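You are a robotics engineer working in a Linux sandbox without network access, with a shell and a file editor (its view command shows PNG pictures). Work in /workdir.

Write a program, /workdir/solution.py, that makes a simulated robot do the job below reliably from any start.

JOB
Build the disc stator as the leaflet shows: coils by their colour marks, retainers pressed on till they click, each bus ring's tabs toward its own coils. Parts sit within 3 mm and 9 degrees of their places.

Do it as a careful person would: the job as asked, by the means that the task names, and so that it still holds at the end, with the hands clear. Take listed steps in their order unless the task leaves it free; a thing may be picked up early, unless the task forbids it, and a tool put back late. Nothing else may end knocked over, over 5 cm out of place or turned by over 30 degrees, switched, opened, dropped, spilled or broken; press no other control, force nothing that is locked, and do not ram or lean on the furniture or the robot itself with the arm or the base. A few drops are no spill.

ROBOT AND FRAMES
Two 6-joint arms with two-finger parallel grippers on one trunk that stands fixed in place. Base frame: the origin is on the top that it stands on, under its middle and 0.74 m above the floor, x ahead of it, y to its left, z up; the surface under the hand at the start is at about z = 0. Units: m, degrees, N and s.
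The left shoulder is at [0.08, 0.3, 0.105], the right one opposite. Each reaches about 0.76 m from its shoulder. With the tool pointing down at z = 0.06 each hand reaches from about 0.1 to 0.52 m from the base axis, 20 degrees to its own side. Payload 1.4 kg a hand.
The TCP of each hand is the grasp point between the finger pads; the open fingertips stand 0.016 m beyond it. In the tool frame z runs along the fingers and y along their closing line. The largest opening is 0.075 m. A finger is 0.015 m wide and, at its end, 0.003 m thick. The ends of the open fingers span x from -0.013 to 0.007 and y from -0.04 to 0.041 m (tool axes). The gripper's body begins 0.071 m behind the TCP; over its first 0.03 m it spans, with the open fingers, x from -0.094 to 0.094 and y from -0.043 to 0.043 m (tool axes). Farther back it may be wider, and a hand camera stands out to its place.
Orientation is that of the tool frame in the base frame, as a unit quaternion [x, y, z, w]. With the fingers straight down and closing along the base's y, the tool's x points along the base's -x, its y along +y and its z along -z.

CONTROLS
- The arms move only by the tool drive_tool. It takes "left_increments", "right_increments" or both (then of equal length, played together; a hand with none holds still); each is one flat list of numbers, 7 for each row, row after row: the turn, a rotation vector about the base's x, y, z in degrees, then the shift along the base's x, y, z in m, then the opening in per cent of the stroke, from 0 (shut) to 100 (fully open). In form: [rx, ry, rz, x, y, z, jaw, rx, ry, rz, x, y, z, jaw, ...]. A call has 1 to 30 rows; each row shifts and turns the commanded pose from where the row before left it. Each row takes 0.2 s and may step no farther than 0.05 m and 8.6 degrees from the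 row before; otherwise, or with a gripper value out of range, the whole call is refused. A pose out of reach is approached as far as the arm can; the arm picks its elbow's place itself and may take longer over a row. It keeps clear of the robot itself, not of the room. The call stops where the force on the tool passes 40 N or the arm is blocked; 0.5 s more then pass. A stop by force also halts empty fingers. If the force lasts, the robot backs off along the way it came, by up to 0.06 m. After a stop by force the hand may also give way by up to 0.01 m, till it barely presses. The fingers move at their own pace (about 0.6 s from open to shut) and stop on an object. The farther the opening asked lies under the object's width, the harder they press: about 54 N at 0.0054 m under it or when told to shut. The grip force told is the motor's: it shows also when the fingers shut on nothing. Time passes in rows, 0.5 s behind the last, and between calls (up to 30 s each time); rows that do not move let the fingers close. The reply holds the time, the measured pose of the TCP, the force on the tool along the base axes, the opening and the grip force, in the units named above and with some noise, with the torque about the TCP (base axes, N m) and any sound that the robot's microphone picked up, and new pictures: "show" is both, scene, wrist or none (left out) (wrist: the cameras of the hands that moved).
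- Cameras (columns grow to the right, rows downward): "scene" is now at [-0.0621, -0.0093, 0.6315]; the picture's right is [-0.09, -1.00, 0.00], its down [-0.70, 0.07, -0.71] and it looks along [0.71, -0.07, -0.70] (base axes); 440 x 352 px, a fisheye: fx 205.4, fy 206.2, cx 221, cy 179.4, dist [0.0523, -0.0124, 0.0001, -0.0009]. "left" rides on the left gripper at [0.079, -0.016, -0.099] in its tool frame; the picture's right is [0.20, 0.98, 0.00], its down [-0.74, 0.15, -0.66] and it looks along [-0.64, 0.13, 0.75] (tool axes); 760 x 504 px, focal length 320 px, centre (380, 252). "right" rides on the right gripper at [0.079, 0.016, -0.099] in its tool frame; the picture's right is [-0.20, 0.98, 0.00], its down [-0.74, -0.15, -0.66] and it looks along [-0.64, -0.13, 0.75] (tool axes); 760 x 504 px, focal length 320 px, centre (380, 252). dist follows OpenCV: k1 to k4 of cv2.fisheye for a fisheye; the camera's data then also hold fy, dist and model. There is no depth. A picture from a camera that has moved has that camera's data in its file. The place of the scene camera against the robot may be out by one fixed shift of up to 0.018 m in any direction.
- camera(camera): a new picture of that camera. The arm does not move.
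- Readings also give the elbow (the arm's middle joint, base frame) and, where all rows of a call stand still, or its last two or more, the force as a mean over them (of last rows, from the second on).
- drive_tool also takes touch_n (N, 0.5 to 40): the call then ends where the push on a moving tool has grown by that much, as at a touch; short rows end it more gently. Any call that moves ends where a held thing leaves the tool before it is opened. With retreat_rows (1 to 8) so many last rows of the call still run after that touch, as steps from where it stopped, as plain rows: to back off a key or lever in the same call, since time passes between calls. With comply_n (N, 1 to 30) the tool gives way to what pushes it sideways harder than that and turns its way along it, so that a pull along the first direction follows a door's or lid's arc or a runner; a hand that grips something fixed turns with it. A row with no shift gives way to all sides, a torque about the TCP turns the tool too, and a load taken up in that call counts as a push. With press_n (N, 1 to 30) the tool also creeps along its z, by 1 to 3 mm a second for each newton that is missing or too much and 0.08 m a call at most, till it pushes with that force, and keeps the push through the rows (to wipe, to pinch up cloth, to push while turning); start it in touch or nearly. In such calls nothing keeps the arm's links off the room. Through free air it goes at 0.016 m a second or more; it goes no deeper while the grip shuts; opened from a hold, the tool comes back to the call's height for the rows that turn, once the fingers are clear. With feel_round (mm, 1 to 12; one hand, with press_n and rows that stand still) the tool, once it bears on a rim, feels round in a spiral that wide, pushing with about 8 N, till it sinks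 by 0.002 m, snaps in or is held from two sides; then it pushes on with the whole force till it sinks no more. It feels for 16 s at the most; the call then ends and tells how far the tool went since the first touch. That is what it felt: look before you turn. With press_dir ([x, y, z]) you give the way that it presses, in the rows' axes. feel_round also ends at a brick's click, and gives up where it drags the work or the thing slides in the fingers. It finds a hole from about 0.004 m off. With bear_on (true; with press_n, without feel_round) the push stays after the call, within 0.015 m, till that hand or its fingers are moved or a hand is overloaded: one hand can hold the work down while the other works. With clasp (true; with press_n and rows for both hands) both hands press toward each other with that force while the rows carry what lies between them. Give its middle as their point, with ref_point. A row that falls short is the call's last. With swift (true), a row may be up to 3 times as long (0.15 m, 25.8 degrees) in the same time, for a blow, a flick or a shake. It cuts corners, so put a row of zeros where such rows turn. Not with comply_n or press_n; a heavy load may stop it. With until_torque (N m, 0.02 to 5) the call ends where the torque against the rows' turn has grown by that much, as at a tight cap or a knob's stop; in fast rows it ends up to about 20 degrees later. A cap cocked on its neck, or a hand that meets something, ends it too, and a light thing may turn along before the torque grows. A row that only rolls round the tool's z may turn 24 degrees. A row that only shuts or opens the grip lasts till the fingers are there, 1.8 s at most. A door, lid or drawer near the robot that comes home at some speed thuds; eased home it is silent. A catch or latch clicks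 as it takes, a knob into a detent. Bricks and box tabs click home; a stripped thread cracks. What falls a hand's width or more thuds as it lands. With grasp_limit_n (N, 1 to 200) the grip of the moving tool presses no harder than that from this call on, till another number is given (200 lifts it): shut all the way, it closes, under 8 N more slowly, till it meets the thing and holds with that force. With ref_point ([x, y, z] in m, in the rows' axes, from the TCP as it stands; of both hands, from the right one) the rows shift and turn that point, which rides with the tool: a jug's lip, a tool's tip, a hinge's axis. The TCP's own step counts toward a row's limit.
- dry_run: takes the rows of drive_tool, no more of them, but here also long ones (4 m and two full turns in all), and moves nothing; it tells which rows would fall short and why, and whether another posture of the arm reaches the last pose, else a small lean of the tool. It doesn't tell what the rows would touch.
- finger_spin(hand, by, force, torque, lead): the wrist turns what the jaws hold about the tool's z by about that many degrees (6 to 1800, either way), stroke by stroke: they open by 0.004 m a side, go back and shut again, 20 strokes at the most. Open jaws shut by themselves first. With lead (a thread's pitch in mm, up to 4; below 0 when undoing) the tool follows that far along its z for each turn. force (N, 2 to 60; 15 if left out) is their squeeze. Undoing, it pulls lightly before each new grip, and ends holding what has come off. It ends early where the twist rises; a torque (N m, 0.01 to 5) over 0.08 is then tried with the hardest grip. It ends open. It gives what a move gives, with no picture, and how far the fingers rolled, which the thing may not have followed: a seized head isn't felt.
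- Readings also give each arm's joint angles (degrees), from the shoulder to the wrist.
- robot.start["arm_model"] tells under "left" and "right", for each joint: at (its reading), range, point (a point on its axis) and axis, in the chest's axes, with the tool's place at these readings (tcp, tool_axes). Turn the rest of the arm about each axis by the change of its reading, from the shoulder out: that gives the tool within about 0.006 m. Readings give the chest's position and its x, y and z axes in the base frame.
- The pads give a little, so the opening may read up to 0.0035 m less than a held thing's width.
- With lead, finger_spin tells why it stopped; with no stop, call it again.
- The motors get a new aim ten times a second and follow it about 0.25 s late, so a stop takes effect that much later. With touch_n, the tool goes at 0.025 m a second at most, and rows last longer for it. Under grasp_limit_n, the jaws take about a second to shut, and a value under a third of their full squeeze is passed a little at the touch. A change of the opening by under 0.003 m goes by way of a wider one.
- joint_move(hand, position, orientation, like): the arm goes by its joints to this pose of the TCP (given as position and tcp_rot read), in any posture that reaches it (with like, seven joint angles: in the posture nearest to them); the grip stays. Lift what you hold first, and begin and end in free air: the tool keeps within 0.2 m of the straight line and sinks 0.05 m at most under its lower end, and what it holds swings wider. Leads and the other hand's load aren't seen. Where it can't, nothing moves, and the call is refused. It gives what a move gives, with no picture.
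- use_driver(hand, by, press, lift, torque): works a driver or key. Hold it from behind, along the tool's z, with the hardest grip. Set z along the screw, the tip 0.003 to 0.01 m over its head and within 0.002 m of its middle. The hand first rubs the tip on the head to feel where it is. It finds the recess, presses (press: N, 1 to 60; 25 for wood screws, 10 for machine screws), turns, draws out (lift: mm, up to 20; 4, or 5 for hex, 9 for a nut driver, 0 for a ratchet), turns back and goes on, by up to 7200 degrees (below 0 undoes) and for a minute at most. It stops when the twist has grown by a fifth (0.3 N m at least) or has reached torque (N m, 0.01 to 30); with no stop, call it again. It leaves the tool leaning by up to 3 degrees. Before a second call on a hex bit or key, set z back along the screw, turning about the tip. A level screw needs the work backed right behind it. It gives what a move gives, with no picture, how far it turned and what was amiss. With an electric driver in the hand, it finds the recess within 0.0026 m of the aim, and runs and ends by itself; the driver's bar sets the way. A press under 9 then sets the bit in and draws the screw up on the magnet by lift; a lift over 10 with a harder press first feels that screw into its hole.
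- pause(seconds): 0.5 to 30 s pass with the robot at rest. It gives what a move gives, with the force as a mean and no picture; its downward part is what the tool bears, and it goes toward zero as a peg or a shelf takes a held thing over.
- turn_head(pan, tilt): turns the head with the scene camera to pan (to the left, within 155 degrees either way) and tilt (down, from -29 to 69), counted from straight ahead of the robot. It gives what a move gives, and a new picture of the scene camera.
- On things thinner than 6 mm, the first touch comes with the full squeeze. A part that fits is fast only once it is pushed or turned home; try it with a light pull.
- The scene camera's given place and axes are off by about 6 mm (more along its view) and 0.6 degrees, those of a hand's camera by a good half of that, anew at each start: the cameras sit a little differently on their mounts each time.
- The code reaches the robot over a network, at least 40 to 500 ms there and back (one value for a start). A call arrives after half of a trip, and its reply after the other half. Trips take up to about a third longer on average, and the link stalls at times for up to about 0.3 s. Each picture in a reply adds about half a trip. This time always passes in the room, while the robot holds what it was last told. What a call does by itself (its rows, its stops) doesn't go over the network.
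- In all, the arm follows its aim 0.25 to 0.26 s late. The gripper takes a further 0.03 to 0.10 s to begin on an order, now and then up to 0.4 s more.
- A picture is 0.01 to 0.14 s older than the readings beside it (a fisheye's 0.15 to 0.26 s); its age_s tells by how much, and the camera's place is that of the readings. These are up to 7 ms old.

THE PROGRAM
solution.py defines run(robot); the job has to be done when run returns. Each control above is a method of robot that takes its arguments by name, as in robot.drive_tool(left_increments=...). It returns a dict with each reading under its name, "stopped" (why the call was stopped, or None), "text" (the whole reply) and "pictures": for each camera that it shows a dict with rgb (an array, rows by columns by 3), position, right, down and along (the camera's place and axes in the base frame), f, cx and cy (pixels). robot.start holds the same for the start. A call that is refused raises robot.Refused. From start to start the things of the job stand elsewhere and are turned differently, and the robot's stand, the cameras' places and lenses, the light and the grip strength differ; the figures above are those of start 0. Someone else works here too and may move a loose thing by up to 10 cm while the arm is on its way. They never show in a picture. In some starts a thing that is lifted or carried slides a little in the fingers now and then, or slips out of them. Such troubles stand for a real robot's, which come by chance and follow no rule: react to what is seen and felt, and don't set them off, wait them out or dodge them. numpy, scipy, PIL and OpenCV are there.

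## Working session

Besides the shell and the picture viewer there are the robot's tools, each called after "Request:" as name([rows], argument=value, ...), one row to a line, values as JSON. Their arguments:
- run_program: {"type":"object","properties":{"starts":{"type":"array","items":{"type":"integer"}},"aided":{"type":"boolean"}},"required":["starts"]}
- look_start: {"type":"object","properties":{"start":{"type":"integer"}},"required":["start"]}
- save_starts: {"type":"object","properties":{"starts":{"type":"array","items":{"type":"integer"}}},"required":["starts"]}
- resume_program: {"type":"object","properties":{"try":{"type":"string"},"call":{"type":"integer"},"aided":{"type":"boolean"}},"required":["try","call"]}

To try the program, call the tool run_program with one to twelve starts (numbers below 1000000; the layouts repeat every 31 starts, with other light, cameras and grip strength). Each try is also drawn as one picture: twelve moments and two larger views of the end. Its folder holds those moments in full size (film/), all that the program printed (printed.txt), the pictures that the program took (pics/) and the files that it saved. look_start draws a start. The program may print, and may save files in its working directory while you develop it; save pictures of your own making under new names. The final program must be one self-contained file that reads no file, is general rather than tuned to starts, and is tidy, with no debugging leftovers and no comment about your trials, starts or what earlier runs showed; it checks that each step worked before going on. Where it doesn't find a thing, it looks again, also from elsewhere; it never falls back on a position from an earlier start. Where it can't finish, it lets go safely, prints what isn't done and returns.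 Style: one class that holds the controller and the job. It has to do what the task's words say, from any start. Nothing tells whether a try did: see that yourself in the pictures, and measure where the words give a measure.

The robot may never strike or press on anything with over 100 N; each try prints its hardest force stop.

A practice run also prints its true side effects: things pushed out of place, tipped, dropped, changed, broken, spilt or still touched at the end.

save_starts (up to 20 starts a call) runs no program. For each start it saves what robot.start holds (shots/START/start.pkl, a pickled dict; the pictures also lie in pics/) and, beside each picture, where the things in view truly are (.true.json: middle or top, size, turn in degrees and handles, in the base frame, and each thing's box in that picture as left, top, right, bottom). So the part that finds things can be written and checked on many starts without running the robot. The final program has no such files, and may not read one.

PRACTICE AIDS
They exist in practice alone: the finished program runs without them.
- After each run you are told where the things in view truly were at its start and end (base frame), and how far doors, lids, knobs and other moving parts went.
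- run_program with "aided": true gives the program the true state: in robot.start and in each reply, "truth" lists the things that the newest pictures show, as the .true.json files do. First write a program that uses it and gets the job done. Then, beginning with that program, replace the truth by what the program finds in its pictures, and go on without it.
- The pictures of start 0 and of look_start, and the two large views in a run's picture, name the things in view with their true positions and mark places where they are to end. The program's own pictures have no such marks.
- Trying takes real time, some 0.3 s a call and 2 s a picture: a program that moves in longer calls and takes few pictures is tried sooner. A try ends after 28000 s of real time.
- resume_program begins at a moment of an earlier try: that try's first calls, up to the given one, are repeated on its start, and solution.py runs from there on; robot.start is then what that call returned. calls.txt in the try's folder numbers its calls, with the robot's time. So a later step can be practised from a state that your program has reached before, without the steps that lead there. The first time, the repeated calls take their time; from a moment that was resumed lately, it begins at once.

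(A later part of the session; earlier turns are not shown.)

```bash
cd /workdir; cp dev/final_v7.py solution.py; grep -E "#(6[5-9][0-9]|7[0-2][0-9]) |Fitted|DROP" runs/044_start7/dbg.txt | grep -v -E "yoke \[|held \[ ?-?0\." | cut -c1-200 | tail -48
```

```text
Fitted a yellow coil.
Fitted a blue coil.
Fitted a blue coil.
DROP retainer [-31.5 -26.4  95.   90.    0. ]
Fitted a retainer.
Fitted a retainer.
DROP retainer [-51.5  -6.2  95.  150.    0. ]
Fitted a retainer.
Fitted a retainer.
DROP retainer [-52.3 -56.5  95.  150.    0. ]
Fitted a retainer.
#650 NO HOLD
#650 DRAG retainer None cpu 0.0
#650 look [333.8 162.1  24.3  33.6  89.8] 0 retainer
#653 NO HOLD
#653 DRAG retainer None cpu 0.0
#653 look [334.3 163.5  23.4  35.9  89.7] 80 retainer
  #656 notice cpu 3.6 +retainer[333.2 163.5  25.3  30.5  82.9]
#656 NO HOLD
#656 DRAG retainer None cpu 0.0
#656 look [333.2 163.5  25.3  30.5  82.9] -80 retainer
  #659 notice cpu 2.0 +retainer[ 333.2  161.7   23.7 -146.1   90.1] +retainer[320.8 230.2  42.8  -0.6  10.6]
#662 t=999.3 choose left retainer [320.8 230.2  42.8  -0.6  10.6] pitch -7 w 0.028 cost 5.9 cpu 0.4
  #664 refind [319.3 232.1  41.    0.    9.1] tool [321.5 239.3  97.2 178.8 169.3] cpu 0.2
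  #667 refind [318.8 231.1  39.5   0.9   7.7] tool [ 318.5  234.3   57.7 -180.   171.2] cpu 0.2
  #669 refind [318.9 230.9  40.2   1.6   6.9] tool [ 317.7  233.2   52.4 -179.3  172.1] cpu 0.2
  #671 {} F [0.0, 0.6, -0.7] z 0.0896 w 0.0271 heard: pop
#672 insert left seat [ 25.6 -44.3  40.2 -60.    0. ] held [ -1.   -0.4  12.9 179.6 178.8]
  #677 {'touch_n': 6} F [-1.0, 1.1, -0.3] z 0.0526 w 0.0271 heard: snap | stopped in row 7 (left hand): TOUCH
  #680 CHECK 0.45 0.93 88 [-0.03  0.12  0.45  0.64 -0.41 -0.31] clicked
  #680 press home
    #683 {'touch_n': 8} F [-0.6, 0.0, 1.3] z 0.0627 w 0.0 stopped in row 8 (left hand): TOUCH
  #686 CHECK -0.16 0.95 90 [ 0.03  0.01 -0.16  0.2  -0.41 -0.11] clicked
Fitted a retainer.
#690 t=1044.0 choose right red bus ring [ 401.1 -167.2    4.1  115.1    1.4] pitch 1 w 0.044 cost 12.0 cpu 0.7
  #692 refind [ 399.6 -167.2    2.7  114.9    1.2] tool [ 401.2 -166.7   61.8  115.5  179.7] cpu 0.1
  #695 refind [ 399.5 -166.3    2.2  114.9    1.5] tool [ 400.1 -166.2   17.4  114.5  178.8] cpu 0.1
#698 set down
    #702 notice cpu 1.0 +unknown thing[16.  41.8 16.   0.   0. ]
  #704 {'touch_n': 4} F [0.1, 0.2, -1.0] z 0.0216 w 0.0423 stopped in row 10 (right hand): TOUCH
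#713 t=1079.2 choose left red bus ring [ 170.3    9.2    6.6 -108.9    0.5] pitch -1 w 0.044 cost 1.8 cpu 0.4
  #715 refind [ 173.2    6.2    9.1 -108.1    1.3] tool [170.8  10.4  59.2  71.5 179.9] cpu 0.1
  #718 refind [ 171.7    6.2    9.  -108.1    1.5] tool [173.5   7.   24.4  71.6 178.6] cpu 0.1
#721 insert left seat [  0.   0.  41. 180.   0.] held [ -1.   -0.1  15.3 179.8 179.8]
Fitted a red bus ring.
Fitted a yellow bus ring.
DROP blue bus ring [ 13.6  54.5  95.  120.    0. ]
Fitted a blue bus ring.
```

```bash
cd /workdir; grep -E "#(1[6-9][0-9]|2[0-9][0-9]|3[0-2][0-9]) |DROP|spot" runs/044_start8/dbg.txt | grep -v -E "yoke \[" | cut -c1-220 | head -70
```

```text
  #160 refind [210.6 295.9  12.8 176.7   0.7] tool [212.8 296.1  72.5 -93.4 179.6] cpu 0.1
  #163 refind [209.7 294.9  13.2 176.4   0.6] tool [209.5 295.1  28.1 -93.6 179.2] cpu 0.1
  #166 held [-0.05  0.48  0.09  0.01  0.07 -0.03] 0.99 77 w 0.0323 
DROP blue coil [-15.4 -12.   95.  -60.    0. ]
#168 look [331.5  63.9 109.6 120.7 178.5] 0 blue coil
#171 CHECK inf 0.00 0 [0. 0. 0. 0. 0. 0.] 
#171 CHECK inf 0.23 23 [ 0.29 -0.27  4.2   0.61  0.14 -0.77] 
  #171 notice cpu 6.4 +blue coil[ 368.6   72.    49.9 -152.7  106.7]
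#173 t=267.4 choose right blue coil [ 368.6   72.    49.9 -152.7  106.7] pitch 23 w 0.0232 cost 70.8 cpu 0.2
    #175 notice cpu 5.0
  #175 refind [ 361.5   72.6   57.  -151.   104.1] tool [ 369.7   40.4  104.  -126.9  151.2] cpu 5.0
#178 look [ 361.5   72.6   57.  -151.   104.1] 0 blue coil
#182 CHECK inf 0.00 0 [ 0.  0.  0.  0.  0. -0.] 
#182 CHECK inf 0.11 12 [ 0.49  0.06  2.92  0.06  0.52 -0.38] 
  #182 notice cpu 6.2 +blue coil[ 366.4   72.1   49.9 -151.8  106.1]
#184 t=301.3 choose right blue coil [ 366.4   72.1   49.9 -151.8  106.1] pitch 23 w 0.0232 cost 85.9 cpu 0.2
    #186 notice cpu 4.8
  #186 refind [ 361.6   72.9   56.7 -151.7  103.8] tool [ 365.5   40.2  105.5 -125.5  151.5] cpu 4.8
#189 look [ 361.6   72.9   56.7 -151.7  103.8] 0 blue coil
#193 CHECK inf 0.00 0 [0. 0. 0. 0. 0. 0.] 
#193 CHECK inf 0.05 5 [ 0.05  0.08 -0.77  0.08  0.1   0.29] 
  #193 notice cpu 6.1 +blue coil[ 363.5   75.8   58.7 -151.2  103.9]
#194 t=324.3 choose left blue coil [ 363.5   75.8   58.7 -151.2  103.9] pitch -29 w 0.0232 cost 69.4 cpu 0.2
  #196 refind [ 363.6   75.    59.7 -151.   103.8] tool [ 383.5   92.7   97.9 -106.   147.5] cpu 0.2
    #199 notice cpu 4.1 +blue coil[ 366.    74.    59.4 -168.1  138.9]
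#200 t=339.8 choose left blue coil [ 366.    74.    59.4 -168.1  138.9] pitch -0 w 0.033 cost 101.3 cpu 0.2
    #202 notice cpu 4.8 -retainer[461.7  89.8   6.    2.6   0.4] -blue coil[ 366.    74.    59.4 -168.1  138.9] +blue coil[452.1  61.3  15.7  39.6   0.9]
#203 DRAG blue coil ('[417.8 231.9  14.2 136.    0.5]', 'left', '[ 417.8  231.9   22.  -115.5  180. ]', 'pitch -0', 'lead 0', array([320., 250.])) cpu 2.6
  #205 refind [417.2 233.2  12.9 135.9   0.4] tool [ 418.2  232.8   95.  -116.   179.3] cpu 0.1
  #207 {'touch_n': 4} F [-1.5, -0.7, 1.8] z 0.0286 w 0.0003 stopped in row 26 (left hand): TOUCH
  #208 {'press_n': 3, 'press_dir': [0, 0, -1]} F [2.0, -0.4, 3.5] z 0.0204 w 0.0003 
    #211 notice cpu 0.7 +unknown thing[327.3 285.4  16.    0.    0. ]
#211 look [320.  250.   11.6 136.    0. ] 0 blue coil
#214 CHECK inf 0.00 0 [0. 0. 0. 0. 0. 0.] 
#214 CHECK inf 0.00 0 [ 0.  0.  0. -0.  0. -0.] 
  #214 notice cpu 17.0 -unknown thing[327.3 285.4  16.    0.    0. ] +blue coil[345.6 243.3  36.9 107.9 123.9] +unknown thing[408. 219.  16.   0.   0.]
#221 t=390.9 choose left blue coil [451.1  62.6  12.3  39.6   0.3] pitch 12 w 0.033 cost 3.0 cpu 0.4
    #223 notice cpu 1.5 +retainer[499.3 114.    6.   -1.6   0.5]
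  #223 refind [454.6  61.6  14.   40.3   0.1] tool [448.4  63.3  65.5 129.6 168.6] cpu 1.6
  #225 {'touch_n': 10} F [-3.1, 0.8, -0.6] z 0.0504 w 0.0003 stopped in row 5 (left hand): TOUCH
    #226 notice cpu 1.3 -blue coil[454.6  61.6  14.   40.3   0.1] +unknown thing[457.1  61.   16.    0.    0. ]
#226 look [454.6  61.6  14.   40.3   0.1] 0 blue coil
  #229 notice cpu 0.4 -unknown thing[457.1  61.   16.    0.    0. ] +blue coil[456.   61.4  15.3  40.2   0.3]
#237 t=424.1 choose left blue coil [456.   61.4  15.3  40.2   0.3] pitch 24 w 0.033 cost 5.0 cpu 0.5
  #239 refind [454.7  63.5  14.4  40.4   0.4] tool [454.3  65.9  69.3 130.6 156.3] cpu 0.8
  #241 {'touch_n': 10} F [-0.1, 0.0, 3.2] z 0.0543 w 0.0004 stopped in row 4 (left hand): TOUCH
    #242 notice cpu 1.4 -blue coil[454.7  63.5  14.4  40.4   0.4] +unknown thing[458.6  59.6  16.    0.    0. ]
#242 look [454.7  63.5  14.4  40.4   0.4] 0 blue coil
  #245 notice cpu 0.4 -unknown thing[458.6  59.6  16.    0.    0. ] +blue coil[455.4  60.5  15.   40.    0.6]
#252 t=440.4 choose left blue coil [455.4  60.5  15.   40.    0.6] pitch 12 w 0.033 cost 18.0 cpu 0.7
  #254 refind [454.2  60.8  14.2  40.4   0.4] tool [453.3  62.7  65.5 130.3 168.1] cpu 1.3
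  #256 {'touch_n': 10} F [-1.2, 0.2, -1.9] z 0.0516 w 0.0006 stopped in row 4 (left hand): TOUCH
    #257 notice cpu 1.5 -blue coil[454.2  60.8  14.2  40.4   0.4] +unknown thing[457.4  60.8  16.    0.    0. ]
#257 look [454.2  60.8  14.2  40.4   0.4] 0 blue coil
  #260 notice cpu 0.4 -unknown thing[457.4  60.8  16.    0.    0. ] +blue coil[456.   61.2  15.2  40.3   0.4]
#266 t=458.0 choose left blue coil [456.   61.2  15.2  40.3   0.4] pitch 0 w 0.058 cost 18.1 cpu 0.7
    #268 notice cpu 1.4 -blue coil[456.   61.2  15.2  40.3   0.4] +unknown thing[454.3  58.4  16.    0.    0. ]
#268 look [456.   61.2  11.6  40.3   0. ] 0 blue coil
  #271 notice cpu 0.5 -unknown thing[454.3  58.4  16.    0.    0. ] +blue coil[455.8  60.5  15.   40.3   0.6]
#271 DRAG blue coil None cpu 0.0
#280 t=475.0 choose left blue coil [455.8  60.5  15.   40.3   0.6] pitch 24 w 0.033 cost 20.0 cpu 0.8
  #282 refind [454.3  62.7  14.1  40.4   0.4] tool [453.9  65.2  65.8 130.7 156.5] cpu 0.8
  #284 {'touch_n': 10} F [-2.0, 0.7, -0.3] z 0.0545 w 0.0018 stopped in row 5 (left hand): TOUCH
    #285 notice cpu 1.4 -blue coil[454.3  62.7  14.1  40.4   0.4] +unknown thing[459.  61.  16.   0.   0.]
#285 look [454.3  62.7  14.1  40.4   0.4] 0 blue coil
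  #288 notice cpu 0.4 -unknown thing[459.  61.  16.   0.   0.] +blue coil[455.2  60.5  15.1  40.1   0.4]
#296 t=492.6 choose left blue coil [455.2  60.5  15.1  40.1   0.4] pitch 12 w 0.058 cost 22.0 cpu 0.7
    #298 notice cpu 4.5 -blue coil[345.6 243.3  36.9 107.9 123.9] -unknown thing[408. 219.  16.   0.   0.]
  #298 refind [455.2  60.   13.9  40.3   0.4] tool [ 459.5   65.6   66.4 -139.8  168.2] cpu 4.5
  #300 {'touch_n': 10} F [-2.7, 1.7, -2.2] z 0.049 w 0.0021 stopped in row 5 (left hand): TOUCH
```

```bash
cd /workdir; python3 dev/show.py 044_start8 0 171 199 205 211p 214p 226p; grep -E "#(203|20[4-9]|21[01]) " runs/044_start8/dbg.txt | cut -c1-300; grep -n "NO HOLD" runs/044_start8/dbg.txt | head -3
```

```text
171 [('yoke', 0.92, 159), ('retainer', 0.97, 104), ('retainer', 0.94, 101), ('retainer', 0.91, 98), ('retainer', 0.98, 105), ('retainer', 0.98, 65), ('blue coil', 0.98, 90), ('blue coil', 0.68, 17), ('blue bus ring', 0.43, 21), ('blue coil', 0.68, 21), ('blue coil', 0.75, 80), ('blue coil', 0.51, 50), ('blue bus ring', 0.43, 47)]
199 [('yoke', 0.97, 169), ('retainer', 0.93, 95), ('blue coil', 0.99, 91), ('blue coil', 0.57, 33), ('blue coil', 0.4, 17)]
205 [('blue coil', 0.93, 101)]
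211p []
214p [('yoke', 0.99, 153), ('blue coil', 0.87, 92), ('blue coil', 0.55, 30), ('blue coil', 0.73, 33), ('blue coil', 0.62, 49), ('blue coil', 0.46, 33), ('blue bus ring', 0.51, 23), ('blue coil', 0.72, 18), ('blue bus ring', 0.58, 26), ('blue bus ring', 0.63, 44), ('blue coil', 0.58, 29), ('blue coil', 0.45, 45), ('blue coil', 0.45, 26), ('blue bus ring', 0.51, 52)]
226p [('retainer', 0.93, 100), ('blue coil', 0.55, 43), ('retainer', 0.99, 105)]
#203 DRAG blue coil ('[417.8 231.9  14.2 136.    0.5]', 'left', '[ 417.8  231.9   22.  -115.5  180. ]', 'pitch -0', 'lead 0', array([320., 250.])) cpu 2.6
  #205 refind [417.2 233.2  12.9 135.9   0.4] tool [ 418.2  232.8   95.  -116.   179.3] cpu 0.1
  #207 {'touch_n': 4} F [-1.5, -0.7, 1.8] z 0.0286 w 0.0003 stopped in row 26 (left hand): TOUCH
  #208 {'press_n': 3, 'press_dir': [0, 0, -1]} F [2.0, -0.4, 3.5] z 0.0204 w 0.0003 
    #211 notice cpu 0.7 +unknown thing[327.3 285.4  16.    0.    0. ]
#211 look [320.  250.   11.6 136.    0. ] 0 blue coil
```

View /workdir/view/a.png

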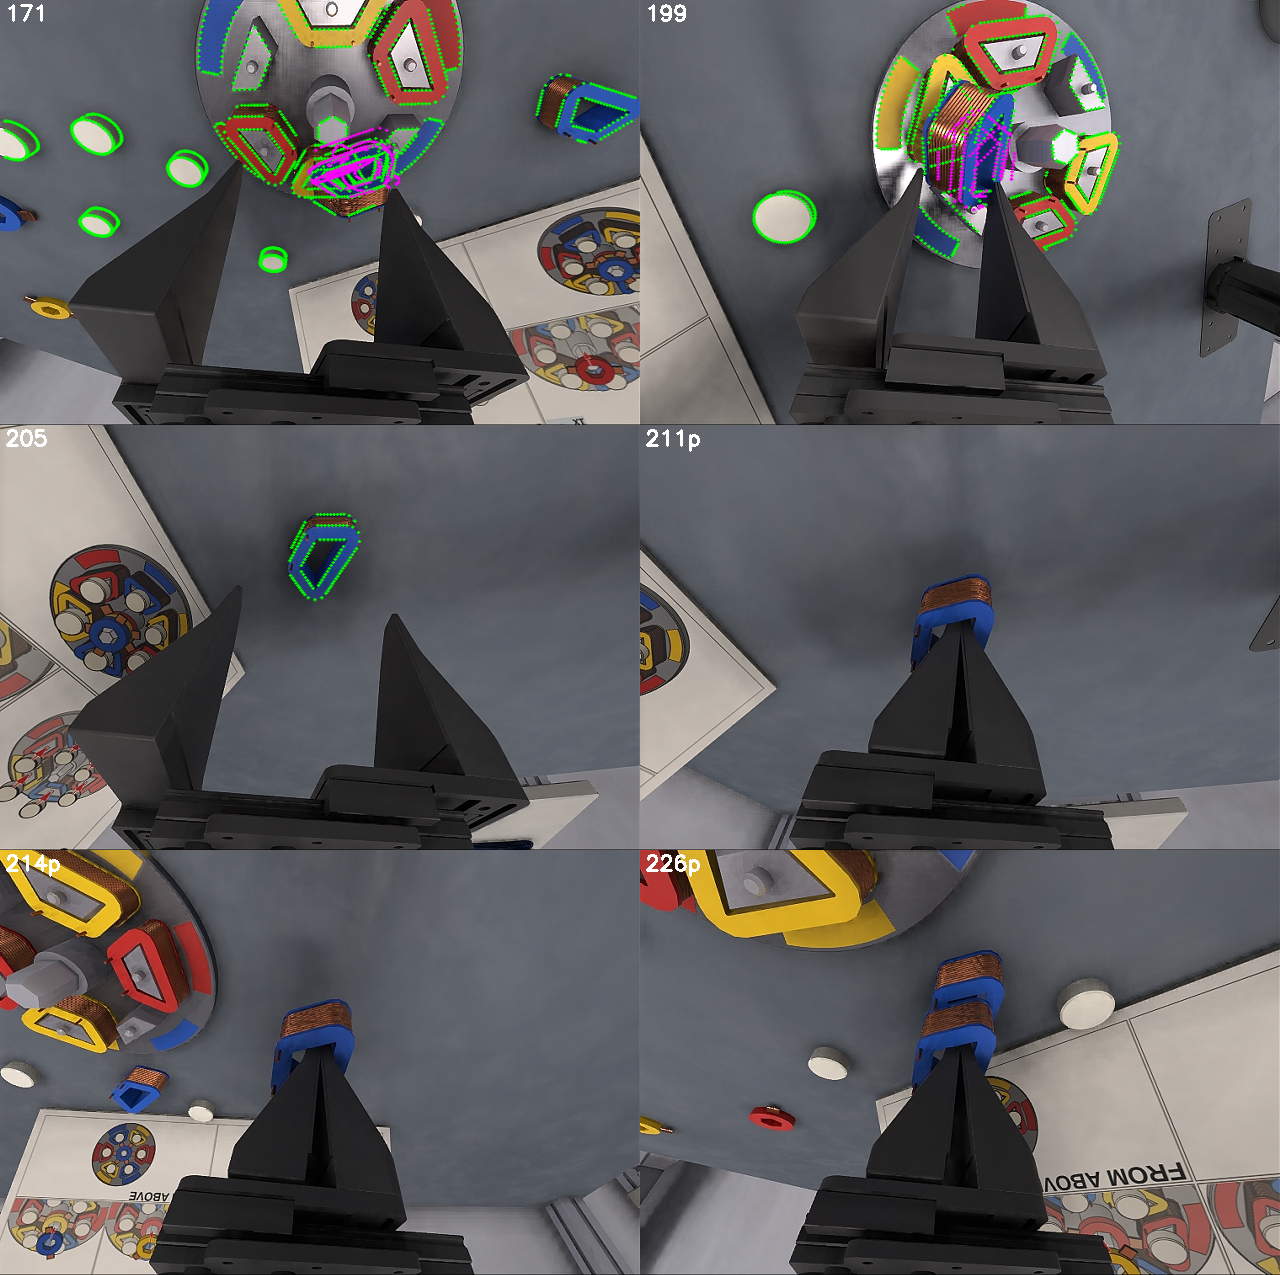

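```bash
cd /workdir; sed -n 10,24p src/a_geometry.py; sed -n 174,282p src/a_geometry.py; sed -n 150,177p src/c_arm.py; sed -n 196,212p src/c_arm.py
```

```text
from types import SimpleNamespace as Record

import cv2
import numpy as np
from scipy.optimize import least_squares
from scipy.spatial import ConvexHull
from scipy.spatial.transform import Rotation

MM = 1e-3
RED, YELLOW, BLUE, WHITE, COPPER, DARK, TABLE, PLAIN = range(8)
COLOURS = ('red', 'yellow', 'blue')
UP = np.array([0., 0, 1])


# ---------------------------------------------------------------- poses
                  patches=[apply(pose, patch) for shape, pose in things for patch in shape.patches])


PIN_RADIUS, DISC_TOP, TOOTH_TOP, PIN_TOP, HUB_TOP, POST_TOP = 51.15, 10, 34.27, 41, 37, 67.2
COIL_SEAT = 12.1
YOKE_RADIUS = 0.09
FLIP = frame(np.diag([1., -1, -1]))


def yoke_shape():
    """Tooth k lies at 60 k degrees, beside a mark of colour k modulo 3."""
    mark = lifted(np.vstack([arc(87.3, -17.97, 17.97, 17), arc(73.36, 17.97, -17.97, 15)]), DISC_TOP)
    top, foot = lifted(trapezoid(44.25, 58.12, 10.2, 18.83), TOOTH_TOP), trapezoid(42.7, 59.5, 11.2, 20.5)
    tip = lifted(polygon(8.77, 6), POST_TOP)
    core = Record(edges=edges(tip, 4, PLAIN, sharp=0, trim=0.2), patches=[tip],
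                  bodies=[prism(polygon(90, 24), 0, DISC_TOP - 1), prism(polygon(15.3, 12), DISC_TOP, HUB_TOP),
                          solid(lifted(polygon(11.6, 6), HUB_TOP, 60), tip)])
    tooth = [solid(lifted(foot, DISC_TOP, 29), top), prism(polygon(3.3, 8) + (PIN_RADIUS, 0), TOOTH_TOP, PIN_TOP)]
    sectors = [Record(edges=np.vstack([edges(mark, [1] * 16 + [6] + [1] * 14 + [6], k % 3, trim=0.18),
                                       edges(top, [5, 10, 5, 6], PLAIN, sharp=0)]), bodies=tooth, patches=[mark])
               for k in range(6)]
    return joined([(core, flat())] + [(sector, flat(yaw=60 * k)) for k, sector in enumerate(sectors)])


def leaflet_shape():
    """The board that leans back from its foot along the y axis."""
    face = np.array([[55, 210, 80], [0, 210, 0], [0, -210, 0], [55, -210, 80]]) * MM
    back = lifted(trapezoid(0, 193, 210, 210), 0), lifted(trapezoid(180, 193, 210, 210), 265)
    rows = edges(face, [6, 30, 6], WHITE, plane=(-80, 0, 55), closed=False, trim=0.04)
    return Record(edges=rows, bodies=[solid(*back)], patches=[])


def finger_sections(width, side):
    """The four corners of one finger at each of its bends, from the tip up, in the tool's frame."""
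    levels = [(16.03, 2.83, -5.91), (-10.95, 7.57, -27.15), (-46, 22.18, -58), (-70, 25, -80)]
    corners = np.array([[(6, thick, z), (6, 0, z), (far, 0, z), (far, thick, z)] for z, thick, far in levels])
    return (corners * MM + (0, width / 2, 0)) * (1, side, 1)


def finger_shape(width):
    rows, pieces = [], []
    for side in (-1, 1):
        sections = finger_sections(width, side)
        outer = edges(sections[:3, 0], [14, 20], DARK, (1, 0, 0), closed=False, trim=0.1)
        inner = edges(np.array([sections[0, 1], sections[0, 2], sections[1, 2]]), [4, 20], DARK, (0, 1, 0),
                      closed=False, trim=0.18)
        outer[:, 6:9], inner[:, 6:9] = (0, side, 0), (0, -side, 0)
        rows += [outer, inner]
        pieces += [np.vstack(sections[:2]), np.vstack(sections[1:])]
    bodies = [solid(piece) for piece in pieces] + [prism(trapezoid(-94, 10, 65, 65), -150, -65)]
    return Record(edges=np.vstack(rows), bodies=bodies, patches=pieces)


@cache
def finger_points(width):
    """Points over the fingers, for checks of clearance."""
    points = []
    for sections in (finger_sections(width, side) for side in (-1, 1)):
        for low, high, count in zip(sections, sections[1:], (8, 5, 3)):
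            slices = np.linspace(low, high, count)
            points += [np.linspace(slices[:, a], slices[:, b], 6).reshape(-1, 3) for a, b in ((0, 3), (1, 2))]
    return np.vstack(points)


HAND_POINTS = np.array(list(product((-108, -45, 10), (-65, -30, 0, 30, 65), (-71, -160)))
                       + [(x, y, z) for x, z in ((62, -115), (96, -85), (112, -103)) for y in (-42, 0, 42)]) * MM


def grips(axis, width, depth, centre=(0, 0, 0), cost=0):
    """The two ways to close on a part along an axis, with the fingertips so deep under the centre."""
    return [Record(axis=sign * np.array(axis, float), width=width * MM, depth=depth * MM, centre=np.array(centre) * MM,
                   cost=cost) for sign in (1, -1)]


def rest(up, turns, slack):
    """A way to lie on the table: what points up, how many turns it takes to get the part upright, and
    from how many degrees short of it the part tips into it."""
    return Record(up=np.array(up) / np.linalg.norm(up), turns=turns, slack=slack)


def part_shape(name, shade, rows, pieces, signs, **facts):
    """A part, drawn about its middle. The first piece is its bulk; the signs are the points at which a
    picture tells its top from its bottom."""
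    corners, bodies = np.vstack(pieces), [solid(piece) for piece in pieces]
    signs = np.array([np.r_[point, UP, [0] * 11] for point in signs])
    return Record(name=name, shade=shade, edges=np.vstack(rows), bodies=bodies, corners=corners, patches=[corners],
                  signs=Record(edges=signs.reshape(-1, 17), bodies=bodies[:1]), half=-corners[:, 2].min(),
                  radius=np.linalg.norm(corners, axis=1).max(), **facts)


def coil_shape(colour):
    """The long side lies toward +x; the leads stand on the short side."""
    window = trapezoid(-8.55, 8.55, 11.3, 21.05)
    rim, counts = rounded(window, 7.97, 4), [0, 0, 0, 9, 1, 1, 1, 18, 1, 1, 1, 9, 0, 0, 0, 10]
    rows = np.vstack([edges(lifted(rim, 11.6), counts, colour, trim=0.05, side=-1, face=1),
                      edges(lifted(rim, 9.9), counts, colour, trim=0.05, side=1, face=1),
                      edges(lifted(rim, -11.6), counts, colour, trim=0.05, side=1, face=1, sharp=0),
                      edges(lifted(window[::-1], 11.6), [7, 14, 7, 8], colour, sharp=0, face=1),
                      flanks(rounded(window, 6.95, 7), (1, 3, 5, 7), COPPER)])
    leads = [lifted(polygon(2.6, 4) + (-14.5, y), 11.6, 19.4) for y in (-10.9, 10.9)]
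    ways = grips((1, 0, 0), 33, 0.6) + grips((0, 1, 0), 58, 2, (8.55, 0, 0), 6)
    ways += grips(UP, 23.2, 4, (5, 19, 0), 6) + grips(UP, 23.2, 4, (5, -19, 0), 6)
    rests = [rest(UP, 0, 28), rest((-1, 0, 0), 1, 16), rest((1, 0, 0), 1, 10), rest((-0.235, 0, -0.972), 2, 0),
             rest((0.495, 0.869, 0), 2, 0), rest((0.495, -0.869, 0), 2, 0)]
    return part_shape(f'{COLOURS[colour]} coil', colour, [rows, moved(FLIP, rows)], [lifted(rim, -11.6, 11.6)] + leads,
                      lifted([(-14.5, -10.9), (-14.5, 10.9)], 14, 15.5, 17),
                      grips=ways, rests=rests, entry=TOOTH_TOP * MM, repeat=360)


def backed(tool, distance):
    """A tool's pose moved up, square to the fingers' closing line."""
    up = UP - tool[:3, 1] * tool[2, 1]
    return frame(place=distance * up / np.linalg.norm(up)) @ tool


def grip_pose(pose, way, pitch):
    """The tool in the frame of a part that lies so, for one of its grips and a forward pitch of the fingers."""
    upright = pose[2, 2] > 0.9
    ahead = np.cross(way.axis, UP if upright else pose[2, :3])
    ahead /= np.linalg.norm(ahead)
    aim, depth = (np.interp(pitch, (-30, 0, 30), (-6, -1.5, 6)), way.depth) if upright else (0, 4 * MM)
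    tool = pointing(0, pitch)
    tip = apply(tool, np.array([[-5.9, 0, 16], [6, 0, 16], [aim, 0, 16]]) * MM)
    return (frame(np.c_[ahead, way.axis, np.cross(ahead, way.axis)], way.centre)
            @ flat(-tip[2, 0], z=-depth - tip[:2, 2].min()) @ tool)


def headroom(tool, opening):
    """How far the hand keeps over the table."""
    return min(apply(tool, finger_points(opening))[:, 2].min(), apply(tool, HAND_POINTS)[:, 2].min() - 3 * MM)


def clearance(points, things):
    """How far the points keep from the things, at the least."""
    gaps = [(apply(inverse(pose), points) @ planes[:, :3].T + planes[:, 3]).max(1).min()
            for shape, pose in things for planes in shape.bodies]
    return min(gaps, default=1)


def landings(shape, tool, width):
    """The poses in which a part so held can be let go on the table, each with the pose that it then tips
    into; the best first. The last resort is to let go with the fingers straight down."""
    options, back = [], -tool[:3, 2]
    for way, share in product(shape.rests + [rest(back, 3, 0)], (0, 0.5, 1)):
        pitch = np.degrees(np.arccos(np.clip(way.up @ back, -1, 1)))
        slack = min(share * way.slack, pitch)
        if pitch - slack <= 44 and (slack > 0 or share == 0):
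            up = spin(offset(flat(), aligning(way.up, back))[3:] * slack / max(pitch, 1e-6)) @ way.up
            pose = standing(shape, aligning(up, UP))
            fall = max(0, 1.1 * MM - headroom(pose @ tool, width + PLAY))
            if fall < 3.5 * MM or way.turns == 3:
                options.append(Record(pose=raised(pose, fall), final=standing(shape, pose @ aligning(way.up, up)),
                                      cost=TURN_COST * way.turns + (pitch - slack) / 6 + slack / 4 + 3 * fall / MM))
    return sorted(options, key=lambda option: option.cost)
```

```bash
cd /workdir; python3 dev/show.py 044_start7 0 650 653 656 659
```

```text
650 [('yoke', 0.98, 90), ('retainer', 0.92, 59), ('retainer', 0.78, 35), ('retainer', 0.56, 43), ('retainer', 0.65, 26)]
653 [('yoke', 1.0, 86), ('retainer', 0.95, 62), ('retainer', 0.8, 8)]
656 [('yoke', 1.0, 139), ('retainer', 0.76, 54), ('retainer', 0.66, 43), ('retainer', 0.66, 25), ('retainer', 0.67, 30), ('retainer', 0.49, 21), ('retainer', 0.59, 41)]
659 [('yoke', 0.99, 93), ('retainer', 0.93, 57), ('retainer', 0.98, 49), ('retainer', 0.41, 27)]
```

View /workdir/view/a.png

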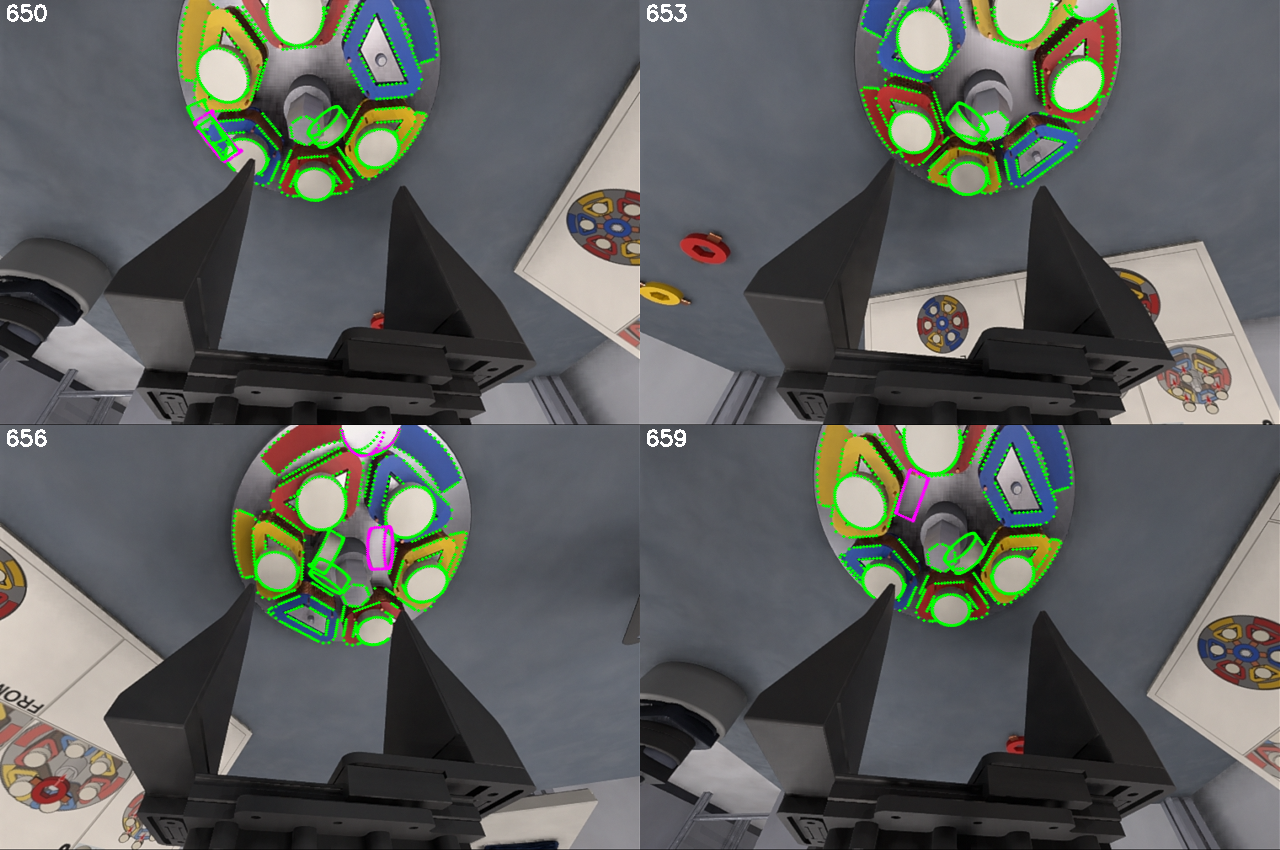

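```bash
cd /workdir/src; wc -l *.py; grep -n "def " d_job.py
```

```text
   331 a_geometry.py
   287 b_vision.py
   212 c_arm.py
  1593 core.py
   763 d_job.py
    86 debug.py
     6 exp_a.py
    26 exp_b.py
    44 exp_c.py
    60 exp_d.py
    29 exp_e.py
    34 exp_f.py
    20 exp_g.py
    32 exp_h.py
    46 exp_i.py
    17 exp_j.py
    23 exp_k.py
  3609 total
8:    def __init__(self, robot):
31:    def build(self):
45:    def prepare(self):
64:    def fit_next(self):
78:    def advance(self, shape):
96:    def free(self, shape):
99:    def spare(self, shape):
104:    def read(self, reply):
113:    def drive(self, arm, postures, **options):
125:    def move(self, arm, *goals, pace=0.01, **options):
135:    def approach(self, arm, goal):
140:    def travel(self, arm, goal):
145:    def cross(self, arm, goal):
160:    def is_clear(self, arm, *goals):
170:    def get_ready(self, arm):
178:    def park(self, arm):
183:    def set_jaws(self, arm, opening):
189:    def calibrate_camera(self, arm):
205:    def find_yoke(self, scene):
215:    def calibrate_arm(self, arm, guess):
234:    def adjust(self, arm, sights, guess):
241:        def misfit(scaled):
252:    def snap(self, arm):
258:    def scene_view(self, pan=10):
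264:    def in_hand(self, arm):
269:    def known(self, without=None):
274:    def obstacles(self, near, without=None):
280:    def on_table(self, shape, pose):
284:    def grounded(self, shape, pose):
288:    def seek_yoke(self, view, others, span, tilt):
293:    def track_yoke(self, arm, view):
305:    def track_held(self, arm, view):
325:    def viewpoint(self, arm, target, turn=0, back=0, pitch=0, lean=0):
334:    def look_at(self, target, turn=0, sought=None):
345:    def notice(self, arm, view, sought=None):
363:    def review(self, arm, view, part):
381:    def discover(self, arm, view, shapes, anywhere, keep_off):
401:    def record(self, shape, pose, view=None):
407:    def forget(self, part):
410:    def survey(self):
422:    def find(self, shape):
424:        def lacking():
443:    def seat_strain(self, arm, shape, target, tool, lenient=False):
451:    def choose_seat(self, arm, shape, tool, width, lenient=False):
460:    def seat_cost(self, arm, shape, tool, width):
468:    def best_hold(self, arm, shape, pose, bound, part=None):
492:    def choose_part(self, shape):
509:    def choose_drag(self, shape):
533:    def is_bare(self, place, shape, margin):
537:    def bare_places(self, shape):
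540:    def choose_spot(self, arm):
569:    def refind(self, arm, shape, pose):
584:    def fetch(self, shape):
595:    def drag(self, arm, part, above, start, end):
611:    def pick(self, arm, part, hold):
642:    def release(self, arm, play, lift):
647:    def let_go(self, arm):
652:    def set_down(self, arm):
673:    def misplacement(self, arm, target):
682:    def line_up(self, arm, target, height):
696:    def press(self, arm, depth, force):
700:    def insert(self, arm, seat, target):
729:    def press_home(self, arm, seat):
743:    def inspect(self, arm, seat):
748:    def height_on(self, arm, view, seat):
756:    def fill(self, seat):
762:def run(robot):
```

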